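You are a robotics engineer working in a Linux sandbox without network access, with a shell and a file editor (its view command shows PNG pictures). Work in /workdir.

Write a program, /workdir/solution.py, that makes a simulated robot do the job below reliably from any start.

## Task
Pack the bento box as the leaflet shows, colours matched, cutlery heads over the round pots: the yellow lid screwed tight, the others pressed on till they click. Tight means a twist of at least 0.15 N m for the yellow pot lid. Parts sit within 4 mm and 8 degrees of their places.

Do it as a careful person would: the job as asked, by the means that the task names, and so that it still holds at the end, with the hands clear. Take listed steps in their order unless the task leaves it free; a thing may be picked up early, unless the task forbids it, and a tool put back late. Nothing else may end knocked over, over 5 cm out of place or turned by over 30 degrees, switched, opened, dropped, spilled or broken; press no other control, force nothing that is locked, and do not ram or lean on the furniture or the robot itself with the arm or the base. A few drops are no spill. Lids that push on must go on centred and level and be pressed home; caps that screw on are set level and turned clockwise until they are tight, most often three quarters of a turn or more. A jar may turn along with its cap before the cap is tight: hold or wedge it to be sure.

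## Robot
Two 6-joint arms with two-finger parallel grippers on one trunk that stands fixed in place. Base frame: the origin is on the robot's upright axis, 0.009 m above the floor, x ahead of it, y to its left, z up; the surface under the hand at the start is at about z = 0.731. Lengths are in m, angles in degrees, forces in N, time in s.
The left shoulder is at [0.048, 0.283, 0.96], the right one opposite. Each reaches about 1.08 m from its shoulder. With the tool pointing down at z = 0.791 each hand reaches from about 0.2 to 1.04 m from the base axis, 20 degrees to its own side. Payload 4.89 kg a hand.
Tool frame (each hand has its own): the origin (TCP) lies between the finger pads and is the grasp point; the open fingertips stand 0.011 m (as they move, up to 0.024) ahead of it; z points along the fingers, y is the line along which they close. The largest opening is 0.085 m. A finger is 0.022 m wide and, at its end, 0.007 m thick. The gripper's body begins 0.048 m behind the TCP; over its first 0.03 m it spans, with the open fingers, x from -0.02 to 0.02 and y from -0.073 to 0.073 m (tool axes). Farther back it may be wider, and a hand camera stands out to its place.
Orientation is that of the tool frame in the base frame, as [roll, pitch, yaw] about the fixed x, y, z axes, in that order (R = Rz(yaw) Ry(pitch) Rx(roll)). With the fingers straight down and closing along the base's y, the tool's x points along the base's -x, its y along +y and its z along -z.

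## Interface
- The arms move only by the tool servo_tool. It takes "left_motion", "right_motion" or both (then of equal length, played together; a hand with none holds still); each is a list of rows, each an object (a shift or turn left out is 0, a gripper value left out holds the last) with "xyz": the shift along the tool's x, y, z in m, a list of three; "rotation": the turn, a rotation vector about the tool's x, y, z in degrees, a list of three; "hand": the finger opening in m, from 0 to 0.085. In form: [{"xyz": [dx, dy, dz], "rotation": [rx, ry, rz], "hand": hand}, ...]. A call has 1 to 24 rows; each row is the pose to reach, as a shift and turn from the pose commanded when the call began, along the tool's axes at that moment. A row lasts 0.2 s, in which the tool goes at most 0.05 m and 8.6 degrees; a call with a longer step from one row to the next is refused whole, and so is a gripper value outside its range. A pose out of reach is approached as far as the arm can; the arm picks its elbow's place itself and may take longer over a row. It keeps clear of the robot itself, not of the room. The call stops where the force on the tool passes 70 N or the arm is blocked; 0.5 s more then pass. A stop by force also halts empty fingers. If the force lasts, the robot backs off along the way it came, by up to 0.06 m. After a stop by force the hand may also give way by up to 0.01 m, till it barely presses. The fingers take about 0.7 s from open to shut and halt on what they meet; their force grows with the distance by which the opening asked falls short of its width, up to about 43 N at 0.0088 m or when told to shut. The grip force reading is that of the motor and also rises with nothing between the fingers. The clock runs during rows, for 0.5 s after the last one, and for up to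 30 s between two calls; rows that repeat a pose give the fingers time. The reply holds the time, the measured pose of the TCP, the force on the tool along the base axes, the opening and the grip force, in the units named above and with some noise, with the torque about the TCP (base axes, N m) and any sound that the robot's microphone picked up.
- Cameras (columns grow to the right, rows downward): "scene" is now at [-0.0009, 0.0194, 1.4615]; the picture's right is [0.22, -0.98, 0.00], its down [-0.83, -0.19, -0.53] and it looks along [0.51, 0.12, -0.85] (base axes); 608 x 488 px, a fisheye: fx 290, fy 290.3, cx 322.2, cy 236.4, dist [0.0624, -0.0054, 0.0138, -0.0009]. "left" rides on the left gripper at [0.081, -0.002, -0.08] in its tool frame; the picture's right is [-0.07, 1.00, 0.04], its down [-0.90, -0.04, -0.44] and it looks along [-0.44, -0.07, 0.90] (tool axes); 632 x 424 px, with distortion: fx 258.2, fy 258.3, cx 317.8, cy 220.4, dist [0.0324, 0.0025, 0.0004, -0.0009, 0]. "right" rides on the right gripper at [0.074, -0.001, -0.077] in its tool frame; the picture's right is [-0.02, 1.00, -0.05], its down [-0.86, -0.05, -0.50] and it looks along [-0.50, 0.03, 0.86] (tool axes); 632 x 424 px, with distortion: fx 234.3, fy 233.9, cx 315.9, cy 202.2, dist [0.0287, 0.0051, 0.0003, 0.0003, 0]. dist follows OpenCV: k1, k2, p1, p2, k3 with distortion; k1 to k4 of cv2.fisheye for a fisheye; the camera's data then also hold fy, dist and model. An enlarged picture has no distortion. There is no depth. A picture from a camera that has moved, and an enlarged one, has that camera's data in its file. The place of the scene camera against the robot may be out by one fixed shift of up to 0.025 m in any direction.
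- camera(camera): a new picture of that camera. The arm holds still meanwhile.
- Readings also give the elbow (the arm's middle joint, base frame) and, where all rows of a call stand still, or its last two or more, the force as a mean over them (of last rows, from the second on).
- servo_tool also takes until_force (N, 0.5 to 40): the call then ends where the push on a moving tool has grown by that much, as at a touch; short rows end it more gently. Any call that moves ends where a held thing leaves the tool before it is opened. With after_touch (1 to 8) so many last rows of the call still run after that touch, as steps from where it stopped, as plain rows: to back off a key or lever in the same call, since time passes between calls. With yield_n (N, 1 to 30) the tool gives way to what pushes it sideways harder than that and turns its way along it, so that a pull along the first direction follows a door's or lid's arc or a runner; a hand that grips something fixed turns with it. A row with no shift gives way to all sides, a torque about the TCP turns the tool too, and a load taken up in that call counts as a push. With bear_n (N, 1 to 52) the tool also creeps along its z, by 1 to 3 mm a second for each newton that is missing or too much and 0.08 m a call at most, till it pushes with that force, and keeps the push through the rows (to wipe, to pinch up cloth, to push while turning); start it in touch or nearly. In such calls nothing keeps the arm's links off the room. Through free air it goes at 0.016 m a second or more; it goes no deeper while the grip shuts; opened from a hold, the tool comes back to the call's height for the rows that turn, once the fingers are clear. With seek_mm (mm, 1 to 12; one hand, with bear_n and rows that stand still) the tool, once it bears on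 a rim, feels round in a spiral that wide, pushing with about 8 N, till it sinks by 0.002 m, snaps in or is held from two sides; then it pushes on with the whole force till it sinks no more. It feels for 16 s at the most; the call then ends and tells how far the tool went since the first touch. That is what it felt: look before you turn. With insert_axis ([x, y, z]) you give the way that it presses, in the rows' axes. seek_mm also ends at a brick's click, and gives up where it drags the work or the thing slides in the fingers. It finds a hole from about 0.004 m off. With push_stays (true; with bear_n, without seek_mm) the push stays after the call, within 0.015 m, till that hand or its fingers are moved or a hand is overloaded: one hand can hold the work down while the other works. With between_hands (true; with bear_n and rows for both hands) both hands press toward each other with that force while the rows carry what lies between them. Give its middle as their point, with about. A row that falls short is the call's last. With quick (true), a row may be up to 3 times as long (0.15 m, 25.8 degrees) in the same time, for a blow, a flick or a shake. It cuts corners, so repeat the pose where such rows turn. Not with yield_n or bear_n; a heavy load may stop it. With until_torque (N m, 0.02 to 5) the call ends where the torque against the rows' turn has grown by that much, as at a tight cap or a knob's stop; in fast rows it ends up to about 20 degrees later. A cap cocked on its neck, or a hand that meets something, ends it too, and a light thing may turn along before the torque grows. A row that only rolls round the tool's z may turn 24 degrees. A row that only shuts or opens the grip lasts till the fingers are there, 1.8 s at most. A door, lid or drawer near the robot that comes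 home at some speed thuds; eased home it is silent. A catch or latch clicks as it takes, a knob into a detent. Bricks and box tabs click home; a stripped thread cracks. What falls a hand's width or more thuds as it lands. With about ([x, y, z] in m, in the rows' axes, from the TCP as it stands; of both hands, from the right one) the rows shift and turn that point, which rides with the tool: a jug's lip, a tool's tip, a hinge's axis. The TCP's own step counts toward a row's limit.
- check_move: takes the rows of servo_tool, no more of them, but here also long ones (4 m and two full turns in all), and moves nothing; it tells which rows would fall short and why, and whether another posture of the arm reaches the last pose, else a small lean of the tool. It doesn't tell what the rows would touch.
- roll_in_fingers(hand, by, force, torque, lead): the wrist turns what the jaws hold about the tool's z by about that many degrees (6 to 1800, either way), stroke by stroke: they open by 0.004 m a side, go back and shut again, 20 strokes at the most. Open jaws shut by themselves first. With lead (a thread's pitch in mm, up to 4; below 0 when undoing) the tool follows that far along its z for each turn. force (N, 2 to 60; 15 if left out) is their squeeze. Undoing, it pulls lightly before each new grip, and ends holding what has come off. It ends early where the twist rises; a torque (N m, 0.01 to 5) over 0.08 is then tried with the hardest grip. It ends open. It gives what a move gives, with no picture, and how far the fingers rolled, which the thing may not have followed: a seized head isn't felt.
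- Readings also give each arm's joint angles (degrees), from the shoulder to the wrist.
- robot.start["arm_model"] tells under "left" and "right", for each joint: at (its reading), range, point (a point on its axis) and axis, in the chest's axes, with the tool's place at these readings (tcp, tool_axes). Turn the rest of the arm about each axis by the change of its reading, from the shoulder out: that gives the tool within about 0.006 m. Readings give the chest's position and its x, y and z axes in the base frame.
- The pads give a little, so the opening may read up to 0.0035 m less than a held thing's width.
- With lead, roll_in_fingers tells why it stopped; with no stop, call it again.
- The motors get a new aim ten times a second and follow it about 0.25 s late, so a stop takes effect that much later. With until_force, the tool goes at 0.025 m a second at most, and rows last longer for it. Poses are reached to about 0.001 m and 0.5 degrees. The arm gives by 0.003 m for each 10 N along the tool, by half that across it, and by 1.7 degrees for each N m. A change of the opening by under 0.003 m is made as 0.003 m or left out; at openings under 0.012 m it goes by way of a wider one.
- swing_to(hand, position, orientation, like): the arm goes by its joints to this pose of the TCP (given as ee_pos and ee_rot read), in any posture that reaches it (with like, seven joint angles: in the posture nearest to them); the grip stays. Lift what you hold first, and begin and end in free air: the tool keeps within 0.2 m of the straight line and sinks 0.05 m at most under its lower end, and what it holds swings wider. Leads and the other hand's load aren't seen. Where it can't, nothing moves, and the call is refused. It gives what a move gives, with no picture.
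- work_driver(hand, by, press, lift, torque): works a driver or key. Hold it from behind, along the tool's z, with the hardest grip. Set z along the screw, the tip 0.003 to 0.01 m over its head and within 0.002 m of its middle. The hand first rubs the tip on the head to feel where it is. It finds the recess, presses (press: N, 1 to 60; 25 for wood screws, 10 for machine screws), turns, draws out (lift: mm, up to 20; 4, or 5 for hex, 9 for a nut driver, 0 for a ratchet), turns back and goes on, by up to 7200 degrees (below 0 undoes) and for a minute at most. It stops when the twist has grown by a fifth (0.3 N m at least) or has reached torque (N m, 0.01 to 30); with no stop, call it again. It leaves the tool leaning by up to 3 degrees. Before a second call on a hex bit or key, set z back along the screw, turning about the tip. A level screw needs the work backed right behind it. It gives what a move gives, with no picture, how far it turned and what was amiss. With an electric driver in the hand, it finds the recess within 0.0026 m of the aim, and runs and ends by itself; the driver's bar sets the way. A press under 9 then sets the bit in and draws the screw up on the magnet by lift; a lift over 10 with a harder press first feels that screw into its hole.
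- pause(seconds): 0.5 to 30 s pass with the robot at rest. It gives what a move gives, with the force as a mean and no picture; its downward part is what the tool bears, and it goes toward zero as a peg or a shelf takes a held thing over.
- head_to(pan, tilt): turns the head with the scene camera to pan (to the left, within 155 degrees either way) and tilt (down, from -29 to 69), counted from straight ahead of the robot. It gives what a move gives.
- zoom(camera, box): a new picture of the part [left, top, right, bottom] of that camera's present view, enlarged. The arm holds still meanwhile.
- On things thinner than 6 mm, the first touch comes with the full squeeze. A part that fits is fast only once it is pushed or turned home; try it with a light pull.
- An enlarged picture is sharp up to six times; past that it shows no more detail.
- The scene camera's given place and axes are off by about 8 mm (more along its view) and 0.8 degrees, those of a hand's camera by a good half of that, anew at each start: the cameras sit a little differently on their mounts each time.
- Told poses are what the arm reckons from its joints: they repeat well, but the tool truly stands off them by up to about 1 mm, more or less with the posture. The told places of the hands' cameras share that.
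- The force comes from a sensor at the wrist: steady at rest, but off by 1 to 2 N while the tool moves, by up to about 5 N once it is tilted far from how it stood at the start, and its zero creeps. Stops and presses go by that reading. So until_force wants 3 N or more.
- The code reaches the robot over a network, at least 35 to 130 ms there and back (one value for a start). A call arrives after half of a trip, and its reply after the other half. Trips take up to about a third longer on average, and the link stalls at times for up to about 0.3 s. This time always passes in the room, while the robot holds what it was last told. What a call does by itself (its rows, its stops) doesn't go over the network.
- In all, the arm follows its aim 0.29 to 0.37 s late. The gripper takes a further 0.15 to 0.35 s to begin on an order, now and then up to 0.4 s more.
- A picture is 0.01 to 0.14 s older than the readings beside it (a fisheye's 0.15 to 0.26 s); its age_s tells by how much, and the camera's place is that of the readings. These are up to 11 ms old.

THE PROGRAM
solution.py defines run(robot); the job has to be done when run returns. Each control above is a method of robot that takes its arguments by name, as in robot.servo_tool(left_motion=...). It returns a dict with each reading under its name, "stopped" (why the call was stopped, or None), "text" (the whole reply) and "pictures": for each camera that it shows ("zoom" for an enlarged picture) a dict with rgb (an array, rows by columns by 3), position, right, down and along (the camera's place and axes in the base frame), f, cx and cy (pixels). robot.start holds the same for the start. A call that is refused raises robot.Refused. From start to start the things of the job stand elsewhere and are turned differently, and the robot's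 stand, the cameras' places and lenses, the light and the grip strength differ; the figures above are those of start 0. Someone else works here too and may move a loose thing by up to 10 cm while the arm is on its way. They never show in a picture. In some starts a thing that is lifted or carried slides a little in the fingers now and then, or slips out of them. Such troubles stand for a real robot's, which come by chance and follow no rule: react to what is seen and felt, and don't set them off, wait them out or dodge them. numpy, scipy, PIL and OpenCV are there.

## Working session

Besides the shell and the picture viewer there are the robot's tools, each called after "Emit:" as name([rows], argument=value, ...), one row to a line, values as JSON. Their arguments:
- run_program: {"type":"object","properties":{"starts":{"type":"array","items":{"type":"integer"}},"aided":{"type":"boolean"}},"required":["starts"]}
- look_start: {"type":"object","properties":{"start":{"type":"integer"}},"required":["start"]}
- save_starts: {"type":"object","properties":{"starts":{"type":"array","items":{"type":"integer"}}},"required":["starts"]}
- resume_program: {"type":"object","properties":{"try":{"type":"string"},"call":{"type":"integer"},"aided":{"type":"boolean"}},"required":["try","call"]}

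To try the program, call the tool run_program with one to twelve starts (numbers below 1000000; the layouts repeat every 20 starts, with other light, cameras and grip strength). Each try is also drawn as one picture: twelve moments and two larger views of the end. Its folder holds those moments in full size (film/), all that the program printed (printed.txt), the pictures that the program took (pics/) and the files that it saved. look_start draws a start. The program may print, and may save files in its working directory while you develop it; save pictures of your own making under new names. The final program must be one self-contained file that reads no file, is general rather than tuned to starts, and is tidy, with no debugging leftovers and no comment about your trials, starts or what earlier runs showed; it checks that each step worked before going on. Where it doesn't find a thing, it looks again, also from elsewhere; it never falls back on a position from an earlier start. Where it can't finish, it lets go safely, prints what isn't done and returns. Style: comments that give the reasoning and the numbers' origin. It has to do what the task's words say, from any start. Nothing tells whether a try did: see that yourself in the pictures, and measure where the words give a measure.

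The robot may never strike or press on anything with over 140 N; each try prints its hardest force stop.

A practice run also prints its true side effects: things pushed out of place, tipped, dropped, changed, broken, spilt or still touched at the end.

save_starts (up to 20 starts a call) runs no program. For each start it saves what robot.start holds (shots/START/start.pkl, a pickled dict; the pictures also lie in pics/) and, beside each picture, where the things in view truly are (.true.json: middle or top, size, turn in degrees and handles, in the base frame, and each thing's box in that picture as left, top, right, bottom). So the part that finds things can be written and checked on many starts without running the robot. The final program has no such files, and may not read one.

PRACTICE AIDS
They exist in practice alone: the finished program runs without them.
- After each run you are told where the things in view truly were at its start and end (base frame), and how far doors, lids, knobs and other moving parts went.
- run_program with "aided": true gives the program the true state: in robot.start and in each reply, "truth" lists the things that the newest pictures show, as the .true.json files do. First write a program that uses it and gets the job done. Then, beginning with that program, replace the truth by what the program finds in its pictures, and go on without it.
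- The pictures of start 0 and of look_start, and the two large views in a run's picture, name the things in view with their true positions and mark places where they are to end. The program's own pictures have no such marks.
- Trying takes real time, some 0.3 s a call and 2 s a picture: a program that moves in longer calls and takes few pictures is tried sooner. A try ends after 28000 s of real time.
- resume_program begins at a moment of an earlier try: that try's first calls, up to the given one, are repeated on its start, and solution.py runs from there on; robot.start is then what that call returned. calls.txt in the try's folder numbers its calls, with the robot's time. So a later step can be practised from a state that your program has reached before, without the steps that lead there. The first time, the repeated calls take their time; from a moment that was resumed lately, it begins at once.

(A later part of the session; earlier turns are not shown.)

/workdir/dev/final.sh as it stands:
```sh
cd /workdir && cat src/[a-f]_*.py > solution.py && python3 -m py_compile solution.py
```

```bash
cd /workdir && cat src/d_scene.py; awk 'length>100 {print FILENAME": "FNR}' src/*.py
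```

```text
# ------------------------------------------------------------------------------ the work place

NOMINAL_TABLE = 0.735       # about where the task puts the table; measured before any grasp
WORK_AREA = ((0.23, 0.95), (-0.72, 0.66))       # x and y: the table within the hands' reach
FOUND = 0.5                 # a search's quality from which a part counts as found
LIKELY = 0.4                # ... from which it is worth a close look
SURE = 0.85                 # ... and which only the part itself reaches
LEAN = twist((0, 0, 0), (0, np.radians(30), 0))     # of the leaflet, about its foot line
DOTS = Shape(BOX_HALF, 14.5, BOX_HEIGHT, 360,
             [marking('dot', oval(11, 11, seat), FLOOR + 0.3) for seat in SEATS.values()],
             [patch('teal', (-78, -40, 40, 78), (-43, 0, 43), FLOOR)]
             + [patch(colour, *np.add.outer(SEATS[colour], (-3, 3)), FLOOR)
                for colour in ('green', 'red')])


def around(pose, distance):
    return [(middle - distance, middle + distance) for middle in pose[:2, 3]]


def across_leaflet(foot, picture, points):
    """How far aside of the leaflet's middle the lines of sight to these points cross its plane."""
    eye, points = (apply(inverse(foot @ LEAN), v).T for v in (picture.pose[:3, 3], points))
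    return eye[1] + (points[1] - eye[1]) * eye[0] / (eye[0] - points[0])


class Workplace:
    """What is known of the table: its height, the scale, the box and the loose parts."""

    def __init__(self, robot):
        self.robot = robot
        self.hands = [Hand(robot, 'left'), Hand(robot, 'right')]
        self.head = Camera(robot, 'scene')
        self.table, self.scale, self.box = NOMINAL_TABLE, 1.0, None
        self.loose = []         # (name, pose) of the parts that lie on the table
        self.disproved = []     # ... and of those that a close look did not bear out
        self.leaflet, self.leaflet_half = pose_of((2, 0, 0)), 0.0     # out of the way until seen

    @property
    def mm(self):
        """One nominal millimetre in metres."""
        return self.scale * MM

    @property
    def clear_height(self):
        """TCP height at which the shut fingertips pass 20 mm over the box, the tallest part."""
        return self.table + BOX_HEIGHT * self.mm + 0.045

    def hull(self, shape, pose, margin=0.0):
        """Points round a thing's foot and top, margin mm further out."""
        grown = shape.hull + margin * np.sign(shape.hull) * (1, 1, 0)
        return apply(sized(pose, self.scale), grown)

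    def set_wrist(self, hand, flipped):
        if hand.flipped != flipped:
            hand.flip(self.clear_height + 0.07)     # the swing may sink by 50 mm

    def park(self, hand):
        """Out of the other arm's way and of the head camera's view."""
        self.set_wrist(hand, False)
        if np.linalg.norm(hand.position - hand.parking[:3, 3]) > 0.02:
            hand.travel(hand.parking, self.clear_height + 0.03)

    def hand_for(self, pose):
        return max(self.hands, key=lambda hand: hand.sign * pose[1, 3])

    def other(self, hand):
        return self.hands[hand.side == 'left']

    def make_ready(self, hand, flipped=False):
        self.park(self.other(hand))
        self.set_wrist(hand, flipped)

    def head_picture(self, points):
        return self.head.enlarge(told_pose(self.head.lens), points)

    def head_pictures(self):
        """The work area in overlapping enlargements of about a pixel to the millimetre."""
        for hand in self.hands:
            self.park(hand)
        xs, (y_low, y_high) = WORK_AREA
        return [self.head_picture(list(product(xs, (middle - 0.3, middle + 0.3), [self.table])))
                for middle in np.linspace(y_low + 0.3, y_high - 0.3, 3)]

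    def teal_spots(self, pictures):
        """Middles of the large teal areas (the box and its lid), those without a handle first."""
        (x_low, x_high), (y_low, y_high) = WORK_AREA
        grid = np.mgrid[x_low:x_high:0.005, y_low:y_high:0.005]
        places = np.dstack([*grid, np.full(grid[0].shape, self.table + 0.035)])
        teal, white = (sum(p.coloured(p.project(places), colour) for p in pictures) > 0
                       for colour in ('teal', 'white'))
        share = cv2.GaussianBlur(teal - 3.0 * white, (0, 0), 8)
        spots = []
        while len(spots) < 3 and share.max() > 0.3:
            spots.append(places.reshape(-1, 3)[share.argmax()])
            share[np.linalg.norm(places - spots[-1], axis=2) < 0.16] = 0
        return spots

    def spot_dots(self, hand, middle, yaw, height, aside):
        """Look into the empty box from a given side.  Returns the picture and the box's pose and
        scale that explain its dots, or None."""
        over = pose_of((*middle[:2], self.table + height), yaw)
        hand.travel(over @ pose_of((0.01, aside, 0)) @ DOWNWARD, self.clear_height, opening=0.085)
        corners = [(x, y, 0.06 - height) for x in (-0.12, 0.13) for y in (-0.13, 0.13)]
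        picture = hand.look(apply(over, corners), margin=7 * MM)
        found = [(quality, pose, scale) for scale in (0.94, 1.0, 1.06)
                 for quality, pose in search(DOTS, scale, picture, around(over, 0.12), self.table,
                                             step=6.0, rise=15.0, count=1)]
        quality, pose, scale = max(found, key=lambda entry: entry[0], default=(0, None, None))
        return (picture, pose, scale) if quality > FOUND else None

    def calibrate(self, hand, middle):
        """Find how the hand's camera really sits, with the box's pose and the scale.

        Turning the wrist shows the camera's offset from the tool's axis, shifting it gives the
        scale, and a touch on the box's floor gives the offset along the axis.
        """
        self.make_ready(hand)
        views = []
        for yaw, height, aside in ((0, 0.24, 0), (0, 0.2, 0.08), (0, 0.2, -0.08),
                                   (-100, 0.19, 0), (0, 0.14, 0), (100, 0.19, 0)):
            if yaw > 0:     # the last view then shows that the box has stood still meanwhile
                floor = self.touch_floor(hand, views[-1][1])
            view = self.spot_dots(hand, middle, yaw, height, aside)
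            if view is None and not views:
                raise Setback('the box is not where it seemed to be')
            if view:
                views.append(view)
                middle = view[1][:3, 3]
        pictures = [view[0] for view in views]
        guess = pose_of((*middle[:2], self.table), yaw_of(views[-1][1]))
        dots = np.array([(*seat, FLOOR) for seat in SEATS.values()])
        seen = np.array([p.project(apply(sized(pose, scale), dots)) for p, pose, scale in views])
        # The camera's error (5 mm and half a degree), the box's pose, the scale.
        spread = np.array([0.005] * 3 + [0.01] * 3 + [0.03, 0.03, 0.02, 0.1, 0.1])

        def to_camera(x, picture):
            return (inverse(picture.told @ twist(x[:3], x[3:6]))
                    @ sized(guess @ twist(x[6:9], (0, 0, x[9])), 1 + x[10]))

        def misses(x):
            pixels = [p.pixels(apply(to_camera(x, p), dots)) for p in pictures]
            return np.r_[(pixels - seen).ravel(), x / spread]

        rough = least_squares(misses, np.zeros(11), x_scale=spread)
        fine, support = fit_edges(EMPTY_BOX, pictures, lambda x, p: to_camera(rough.x + x, p),
                                  spread, 3.0)
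        if len(views) < 5 or abs(rough.fun).max() > 5 or support < 0.6:
            raise Setback('the views of the box do not agree')
        x = rough.x + fine
        box, scale = guess @ twist(x[6:9], (0, 0, x[9])), 1 + x[10]
        rise = floor - FLOOR * scale * MM - box[2, 3]
        along_tool = inverse(hand.mount) @ pose_of((0, 0, -rise)) @ hand.mount
        hand.camera.error = along_tool @ twist(x[:3], x[3:6])
        self.box, self.scale = raised(box, rise), scale
        self.table = self.box[2, 3]
        return scale

    def touch_floor(self, hand, box):
        """The height of the box's floor, felt where the seats leave the most of it free.  Of two
        touches the lower counts, in case one should meet a seat's ring."""
        heights = []
        for aside in (0.008, 0.02):
            above = tool_pose((*apply(box, (aside, 0, 0))[:2], self.clear_height + 0.02),
                              wrap(yaw_of(box) + 90, 180))
            hand.move(above, opening=0.02)
            met = hand.feel(raised(above, -0.08), step=5 * MM)
            if met or hand.feel(raised(above, -0.14), 3.0, 1.5 * MM):
                heights.append(hand.position[2] - tip_reach(0.02))
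            hand.move(above)
        if not heights or abs(min(heights) - box[2, 3]) > 0.035:
            raise Setback("the box's floor was not felt")
        return min(heights)

    def box_guesses(self):
        """Where the box may be: where it was, where the head sees teal, or anywhere ahead."""
        if self.box is not None:
            yield self.box[:3, 3]
        for count in (1, 2, 3):
            yield from self.teal_spots(self.head_pictures())[:count]
        yield from (np.array((x, y, 0)) for x in (0.5, 0.66) for y in (0, 0.2, -0.2))

    def set_up(self):
        """Calibrate the cameras, and see where everything lies."""
        scales = []
        for hand in self.hands:
            for middle in self.box_guesses():
                try:
                    scales.append(self.calibrate(hand, middle))
                    break
                except Setback as setback:
                    print(f'{setback}; looking again')
            else:
                raise Setback('the empty box was not found')
        self.scale = np.mean(scales)
        pictures = self.head_pictures()
        self.calibrate_head()
        self.spot_leaflet()
        self.survey(pictures, sum(STEPS, []))

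    def calibrate_head(self):
        """The head camera's shift follows from where it sees the box."""
        told = told_pose(self.head.lens)
        picture = self.head_picture(self.hull(BOX, self.box, 60))
        for quality, seen in search(BOX, self.scale, picture, around(self.box, 0.07), self.table,
                                    step=8.0, rise=15.0)[:1]:
            if quality > FOUND:
                self.head.error = inverse(told) @ pose_of(self.box[:3, 3] - seen[:3, 3]) @ told

    def spot_leaflet(self):
        """The hands have to keep off the leaflet, the largest white area behind the box.
        Notes the middle of its foot line and its half width."""
        picture = self.head_picture(list(product((0.6, 1.15), (-0.55, 0.55), [self.table])))
        grid = np.mgrid[0.6:1.15:0.003, -0.55:0.55:0.003]
        places = np.dstack([*grid, np.full(grid[0].shape, self.table)])
        paleness = sample(picture.smooth, picture.project(places)).min(2)
        white = paleness > 0.7 * np.percentile(paleness, 92)
        areas = label(uniform_filter(1.0 * white, 5) > 0.5)[0]      # across its ruled lines
        white = areas == 1 + np.bincount(areas.ravel(), minlength=2)[1:].argmax()
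        front = places[white & (white.cumsum(0) == 1)]
        if not 0.35 < 0.003 * len(front) < 0.8:
            return      # unseen, it is still felt: the hands go down on guard
        # Parts may hide stretches of the foot: the line with the most points on it is taken.
        foot = max((pose_of(point, yaw) for point in front[::5] for yaw in range(-25, 26)),
                   key=lambda line: (abs(apply(inverse(line), front)[:, 0]) < 0.003).sum())
        low, high = np.percentile(across_leaflet(foot, picture, places[white]), (10, 90))
        self.leaflet = foot @ pose_of((0, (low + high) / 2, 0))
        self.leaflet_half = (high - low) / 2 / 0.8

    def leaflet_gap(self, points):
        """How far the points keep off the leaflet's stand, less what the head may be out by."""
        x, y, _ = apply(inverse(self.leaflet @ LEAN), points).T
        return np.maximum(-x, abs(y) - self.leaflet_half).min() - 0.005

    def spot_box(self, pictures):
        """Find the box anew after it has been moved.  Where only a corner of it shows, a box
        across it would fit as well, so a turn counts against a match."""
        found = [(quality - abs(wrap(yaw_of(pose) - yaw_of(self.box), 180)) / 200, pose)
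                 for picture in pictures for quality, pose in search(
                     BOX, self.scale, picture, around(self.box, 0.15), self.table, step=6.0)
                 if quality > FOUND]
        if found:
            self.note_box(max(found, key=lambda entry: entry[0])[1])

    def note_box(self, pose):
        """Its outline is the same both ways round; the way that the dots showed is kept."""
        self.box = pose_of((*pose[:2, 3], self.table),
                           yaw_of(self.box) + wrap(yaw_of(pose) - yaw_of(self.box), 180))

    def stand_height(self, name):
        """The dividers stand 5.5 mm up, in the slots of their rack."""
        return self.table + (5.5 * self.mm if name == 'divider' else 0)

    def find(self, name, picture, region, z, **options):
        """Where a part is seen within a hand's reach, as (quality, pose)."""
        def on_leaflet(pose):       # whose edge may pass for a divider
            aside = across_leaflet(self.leaflet, picture, pose[:3, 3] + 0.044 * UP)
            behind = (inverse(self.leaflet) @ pose)[0, 3] > 0
            return behind and abs(aside) < self.leaflet_half + 0.015

        return [(quality, at_height(pose, z))
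                for quality, pose in search(SHAPES[name], self.scale, picture, region, z, **options)
                if pose[0, 3] > WORK_AREA[0][0] and self.hand_for(pose).distance(pose) < REACH
                and not (upright(name) == 'divider' and on_leaflet(pose))]

    def on_other_part(self, name, pose):
        """Whether a third of the part's outline would lie on a part that has been noted."""
        hull = self.hull(SHAPES[name], pose)
        return any((abs(apply(inverse(sized(place, self.scale)), hull)[:, :2])
                    < SHAPES[other].half + 4).all(1).mean() > 1 / 3 or apart(pose, place) < 0.022
                   for other, place in self.loose)

    def distrust(self, name, pose):
        """Each sighting that was not borne out weakens the later ones, most at the same place.
        A part on its side is a plain oblong, which floor tiles and the like may resemble."""
        return 0.2 * name.startswith(('fallen', 'flat')) + sum(
            0.3 if apart(pose, place) < 0.022 else 0.07
            for other, place in self.disproved if other == upright(name))

    def survey(self, pictures, names):
        """Note where the named parts are seen.  Each place goes to the shape that fits it best,
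        to a divider last, as the white edges of other parts may pass for one."""
        for picture in pictures:        # so that a part counts even if the box hides half of it
            picture.hide(self.hull(BOX, self.box, 2)[len(BOX.footprint):])
        found = [(quality - self.distrust(name, pose), name, pose)
                 for name, picture in product(set(names), pictures)
                 for quality, pose in self.find(name, picture, WORK_AREA, self.stand_height(name),
                                                rise=8.0, count=6)]
        self.loose = []
        for quality, name, pose in sorted(found, key=lambda e: (e[1] == 'divider') / 5 - e[0]):
            noted = [upright(other) for other, _ in self.loose]
            missing = noted.count(upright(name)) < names.count(upright(name))
            if missing and quality > LIKELY and not self.on_other_part(name, pose):
                self.loose.append((name, pose))
```

```bash
cd /workdir && cat src/b_vision.py
```

```text
# ---------------------------------------------------------------------------------- pictures

def tip_reach(opening):
    """How far the fingertips stand ahead of the TCP: they swing on links 57.5 mm long, from
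    11 mm when open to 24 mm when shut."""
    return np.sqrt(0.0575 ** 2 - (opening / 2 - 0.0055) ** 2) - 0.033


def gripper_blocks(opening):
    """The gripper as blocks (x, y and z ranges in the tool frame): pads, their backs, the
    knuckles 38 mm above the tips, the links, the palm, and the camera with the wrist."""
    inner, tip = opening / 2, tip_reach(opening)
    finger = [((-0.011, 0.011), (inner, inner + 0.007), (tip - 0.038, tip)),
              ((-0.008, 0.008), (inner, inner + 0.014), (tip - 0.038, tip - 0.006)),
              ((-0.015, 0.015), (inner + 0.001, inner + 0.036), (tip - 0.06, tip - 0.038)),
              ((-0.02, 0.02), (min(inner, 0.01), min(inner + 0.048, 0.073)), (-0.08, tip - 0.06)),
              ((-0.02, 0.02), (0.01, 0.073), (-0.08, tip - 0.075))]
    mirrored = [(x, (-y[1], -y[0]), z) for x, y, z in finger]
    return finger + mirrored + [((-0.02, 0.02), (-0.04, 0.04), (-0.08, -0.048)),
                                ((-0.06, 0.105), (-0.04, 0.04), (-0.3, -0.072))]


def sample(image, pixels):
    flat = np.ascontiguousarray(pixels, np.float32).reshape(-1, pixels.shape[-2], 2)
    parts = [cv2.remap(image, flat[k:k + 30000], None, cv2.INTER_LINEAR)
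             for k in range(0, len(flat), 30000)]      # remap takes under 2 ** 15 rows
    return np.concatenate(parts).reshape(pixels.shape[:-1] + image.shape[2:])


class Picture:
    """An enlarged, and so undistorted, picture.  camera.error corrects the told camera pose."""

    def __init__(self, data, camera):
        self.rgb = data['rgb'].astype(np.float32) / 255
        # A bright camera clips the ice pack's blue; it is restored from the other two channels.
        r, g, b = np.moveaxis(self.rgb, -1, 0)
        b[:] = np.where(b > 0.94, np.maximum(b, g + 0.7 * (g - r)), b)
        self.smooth = cv2.GaussianBlur(self.rgb, (0, 0), 1.0)
        self.f, self.centre = data['f'], np.array([data['cx'], data['cy']])
        self.told, self.camera = told_pose(data), camera
        self.clear = np.zeros(self.rgb.shape[:2], np.uint8)
        self.clear[3:-3, 3:-3] = 1

    @property
    def pose(self):
        return self.told @ self.camera.error

    def pixels(self, points):
        """Where points given in the camera's frame are seen."""
        return self.f * points[..., :2] / np.maximum(points[..., 2:], 0.004) + self.centre

    def project(self, points):
        return self.pixels(apply(inverse(self.pose), points))

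    def shows(self, pixels):
        return sample(self.clear, pixels) > 0

    def hide(self, points):
        """Leave out of all fits what lies behind the hull of these points."""
        hull = cv2.convexHull(np.clip(self.project(points), -20000, 20000).astype(np.int32))
        cv2.fillConvexPoly(self.clear, hull, 0)

    def coloured(self, pixels, colour):
        rgb = sample(self.smooth, pixels)
        hsv = cv2.cvtColor(rgb.reshape(-1, 1, 3), cv2.COLOR_RGB2HSV).reshape(rgb.shape)
        return has_colour(hsv, colour)


def told_pose(data):
    pose = pose_of(data['position'])
    pose[:3, :3] = Rotation.from_matrix(
        np.c_[data['right'], data['down'], data['along']]).as_matrix()
    return pose


def cue_values(rgb, cues):
    """Each edge sample's own cue; the samples run along the first axis."""
    values = np.zeros(rgb.shape[:-1], np.float32)
    for index, cue in enumerate(CUES.values()):
        if (cues == index).any():
            values[cues == index] = cue(*np.moveaxis(rgb[cues == index], -1, 0))
    return values


# ------------------------------------------------------------------------------- edge fitting

def find_edges(picture, pixels, normals, cues, reach):
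    """Along each normal, the offset in pixels of the edge where the cue falls, or NaN."""
    steps = np.arange(-np.ceil(reach) - 3, np.ceil(reach) + 3.1, 0.5)
    line = pixels[:, None] + steps[:, None] * normals[:, None]
    aside = (normals[:, ::-1] * (1.2, -1.2))[:, None]
    profile = sum(sample(picture.rgb, line + k * aside) for k in (-1, 0, 1)) / 3
    profile = gaussian_filter1d(profile, 1.0, axis=1)
    value, clear = cue_values(profile, cues), picture.shows(line)
    fall = ((value[:, :-6] - value[:, 6:]) * (clear[:, :-6] & clear[:, 6:]))[:, 3:-3]
    best = (np.sqrt(np.maximum(fall, 0)) * (1 - 0.4 * abs(steps[6:-6]) / reach)).argmax(1)
    rows = np.arange(len(pixels))
    # The cue is not linear in the colours, so the edge's exact place is the middle of the
    # colour change itself.
    change = np.diff(profile[rows[:, None], best[:, None] + np.arange(1, 12)], axis=1)
    weight = np.maximum((change * change.sum(1, keepdims=True)).sum(2), 0) ** 2 + 1e-20
    offset = steps[best + 6] + (weight * np.arange(-2.25, 2.5, 0.5)).sum(1) / weight.sum(1)
    return np.where(fall[rows, best] > 0.05, offset, np.nan)


class Matches:
    """A shape's contour points paired with the edges found near them in one picture."""

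    def __init__(self, shape, picture, to_camera, reach):
        points, across, contour = shape.outline(inverse(to_camera)[:3, 3])
        pixels = picture.pixels(apply(to_camera, points))
        seen = contour & picture.shows(pixels)
        self.picture, self.expected = picture, shape.side[seen]
        points, pixels = points[seen], pixels[seen]
        along = picture.pixels(apply(to_camera, points + shape.along[seen])) - pixels
        outward = picture.pixels(apply(to_camera, points + across[seen])) - pixels
        normals = unit(along[:, ::-1] * (1, -1))
        per_mm = (normals * outward).sum(1)
        normals, per_mm = normals * np.sign(per_mm)[:, None], abs(per_mm)
        offset = np.zeros(0)
        if seen.any():
            offset = find_edges(picture, pixels, normals, shape.cue[seen],
                                max(2.0, reach * np.median(per_mm)))
        found = np.isfinite(offset)
        self.sides, self.points = self.expected[found], points[found]
        self.normals, self.per_mm = normals[found], per_mm[found]
        self.edges = pixels[found] + offset[found, None] * self.normals

    def misses(self, to_camera):
        """Distances to the edges in mm (a pixel counts as 0.6 mm at the most)."""
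        pixels = self.picture.pixels(apply(to_camera, self.points))
        return ((pixels - self.edges) * self.normals).sum(1) / np.maximum(self.per_mm, 1.7)


def fit_edges(shape, pictures, to_camera, spread, reach):
    """Fit the numbers x in to_camera(x, picture), each known beforehand to within its spread.

    The search narrows from reach (mm) down to 1 mm.  Returns x and the support: the share of the
    contour in view that then lies on an edge, with a short end worth as much as a long side.
    """
    # The last unknown is a swelling of the whole outline, as blur and bloom cause it.
    spread = np.append(spread, 0.15)
    x = np.zeros(len(spread))

    def misses(x):
        *numbers, swelling = x * spread
        return swelling + np.concatenate([m.misses(to_camera(np.array(numbers), m.picture))
                                          for m in matches])

    for width in [reach] + [w for w in (8.0, 5.0, 3.0, 1.8) if w < reach] + [1.0, 1.0]:
        matches = [Matches(shape, p, to_camera((x * spread)[:-1], p), width) for p in pictures]
        for _ in range(5):
            miss = misses(x)
            if len(miss) < 8:
                return (x * spread)[:-1], 0.0
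            slope = np.array([misses(x + 1e-3 * e) - miss for e in np.eye(len(x))]).T / 1e-3
            weight = 1 / (1 + (miss / (0.35 * width)) ** 2) ** 2
            # Neighbouring edge points err alike: a picture counts as 40 points good to 0.15 mm.
            weight *= min(1, 40 * len(pictures) / len(miss)) / (0.15 * width) ** 2
            x -= np.linalg.solve((slope.T * weight) @ slope + np.eye(len(x)),
                                 (slope.T * weight) @ miss + x)
    hits = np.concatenate([m.sides for m in matches])[abs(misses(x)) < 0.45]
    expected = np.bincount(np.concatenate([m.expected for m in matches]))
    worth = np.minimum(expected, max(8, expected.sum() / 7))
    return (x * spread)[:-1], (worth[hits] / expected[hits]).sum() / worth.sum()


def sized(pose, scale):
    """The map from a shape's nominal millimetres to metres."""
    return pose @ np.diag([scale * MM] * 3 + [1])


def fit_pose(shape, scale, pictures, pose, shift, turn, reach=5.0, pivot=None):
    """Refine a pose that is known to within shift (mm) and turn (degrees) in a pivot's axes."""
    pivot = pose if pivot is None else pivot
    from_pivot = inverse(pivot) @ pose
    views = {picture: inverse(picture.pose) @ pivot for picture in pictures}
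    model = sized(from_pivot, scale)
    x, support = fit_edges(shape, pictures, lambda x, p: views[p] @ twist(x[:3], x[3:]) @ model,
                           np.r_[np.multiply(shift, MM), np.radians(turn)], reach)
    return pivot @ twist(x[:3], x[3:]) @ from_pivot, support


def fit_standing(shape, scale, pictures, pose, reach=5.0, rise=0.3):
    """Refine the pose of a thing that stands level at a known height."""
    return fit_pose(shape, scale, pictures, pose, (8, 8, rise),
                    (0, 0, 8 if shape.symmetry else 0), reach)


def colour_match(shape, scale, picture, pose):
    """The share of the shape's worst patch that shows its colour."""
    shares = []
    eye = apply(inverse(sized(pose, scale)), picture.pose[:3, 3])
    for colour, points, facing in shape.patches:
        if unit(eye - points[0]) @ facing > 0.3:
            pixels = picture.project(apply(sized(pose, scale), points))
            seen = picture.shows(pixels)
            shares.append((picture.coloured(pixels, colour) & seen).sum()
                          / max(seen.sum(), 0.5 * len(points)))
    return min(shares, default=0)


def fit_askew(shape, scale, picture, pose):
    """(quality, pose) of a part that is seen about where it would stand at pose, but may rest
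    partly or wholly on a lid or the like."""
    top = shape.height * scale * MM * UP
    pose = pose_of(0.008 * unit(picture.pose[:3, 3] - pose[:3, 3] - top)) @ pose
    tilts = np.degrees(7 / shape.half[::-1].clip(22))
    fits = [fit_pose(shape, scale, [picture], pose @ pivoted(top, (*(tilts * way), 0)), (8, 8, 5),
                     (*tilts, 8 if shape.symmetry else 0)) for way in product((-1, 0, 1), repeat=2)]
    pose, support = max(fits, key=lambda entry: entry[1])
    return support * colour_match(shape, scale, picture, pose), pose


def contour_match(shape, scale, picture, poses, gap, samples):
    """For each pose, how clearly the cue falls from gap mm inside the contour to gap outside."""
    every = np.linspace(0, len(shape.points) - 1, samples).astype(int)
    to_camera = inverse(picture.pose) @ sized(poses, scale)
    points, across, contour = shape.outline(inverse(to_camera)[:, :3, 3], every)
    turns, shifts = to_camera[:, :3, :3].swapaxes(1, 2), to_camera[:, None, :3, 3]
    pixels = np.array([picture.pixels((points + out * across) @ turns + shifts)
                       for out in (-min(gap, 0.6 * shape.half.min()), gap)])
    seen = contour & picture.shows(pixels).all(0)
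    values = cue_values(np.moveaxis(sample(picture.smooth, pixels), 2, 0), shape.cue[every])
    fall = np.clip((values[:, 0] - values[:, 1]).T / 0.25, 0, 1) * seen
    return fall.sum(1) / np.maximum(seen.sum(1), 0.7 * contour.sum(1) + 1)


def coloured_poses(shape, scale, picture, region, z, step):
    """Those of a grid of standing poses at which most of each patch shows its colour."""
    pad = int(np.linalg.norm(shape.half) * scale / step) + 1
    grid = np.meshgrid(*(np.arange(low - pad * step * MM, high + pad * step * MM, step * MM)
                         for low, high in region), indexing='ij')
    places = np.dstack([*grid, np.full(grid[0].shape, z)])
    patches, maps = [entry[:2] for entry in shape.patches if entry[2][2] == 1], []
    for colour, points in patches:
        pixels = picture.project(places + points[0, 2] * scale * MM * UP)
        seen, coloured = picture.shows(pixels), picture.coloured(pixels, colour)
        if colour in ('white', 'orange'):       # the table may share these tints, but is darker
            light = sample(picture.smooth, pixels).max(2)
            across = 2 * int((shape.half.min() + shape.height) / step) + 5
            coloured &= light > 1.2 * minimum_filter(light, across)
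        maps.append(np.array([coloured & seen, seen], np.uint8))
    places = places[pad:-pad, pad:-pad]
    rows, columns = places.shape[:2]
    turns = max(1, round(np.radians(shape.symmetry) * shape.half.max() / (1.3 * step)))
    poses = []
    for turn in (pose_of(yaw=k * shape.symmetry / turns) for k in range(turns)):
        chosen = np.ones((rows, columns), bool)
        for (_, points), marks in zip(patches, maps):
            cells = np.rint(apply(turn, points)[:, :2] * scale / step).astype(int) + pad
            hits, views = sum(marks[:, i:i + rows, j:j + columns] for i, j in cells)
            chosen &= (hits > 0.7 * views) & (views > 0.45 * len(cells))
        poses.append(np.tile(turn, (chosen.sum(), 1, 1)))
        poses[-1][:, :3, 3] = places[chosen]
    return np.concatenate(poses)


def search(shape, scale, picture, region, z, step=4.0, rise=0.3, count=4):
    """Where a shape stands at height z within region (x and y ranges), as (quality, pose), best
    first.  A grid of poses is thinned by colour, then by contour, and the best are fitted."""
    step = min(step, 1.2 * shape.half.min())    # or a divider would fall between the grid's lines
    poses = coloured_poses(shape, scale, picture, region, z, step)
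    if not len(poses):
        return []
    for samples in (18, 70):
        scores = np.concatenate([
            contour_match(shape, scale, picture, poses[k:k + 2000], 0.7 * step, samples)
            for k in range(0, len(poses), 2000)])
        best = np.argsort(-scores)[:2000]
        poses, scores = poses[best], scores[best]
    found = []

    def fit(guess, reach):
        pose, support = fit_standing(shape, scale, [picture], guess, reach, rise)
        found.append((support * colour_match(shape, scale, picture, pose), pose))
        found.sort(key=lambda entry: -entry[0])

    while len(found) < count and scores.max() > 0.15:
        guess = poses[scores.argmax()]
        near = np.linalg.norm(poses[:, :2, 3] - guess[:2, 3], axis=1) < 4 * step * MM
        if shape.symmetry == 360:
            near &= poses[:, :2, 0] @ guess[:2, 0] > 0
        scores[near] = 0
        fit(guess, 1.3 * step)
    for (_, best), along in product(found[:1], (-2.5, 2.5)):    # its ends may be on wrong edges
        fit(best @ pose_of((along * MM, 0, 0)), 1.8)
    return found
```

```bash
cd /workdir && rm -rf /tmp/src_068 && cp -r src /tmp/src_068 && sh dev/final.sh && python3 -m pyflakes solution.py 2>/dev/null; grep -n -i "open(\|pickle\|truth\|/workdir\|debug" solution.py; wc -l solution.py
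```

```text
2006 solution.py
```

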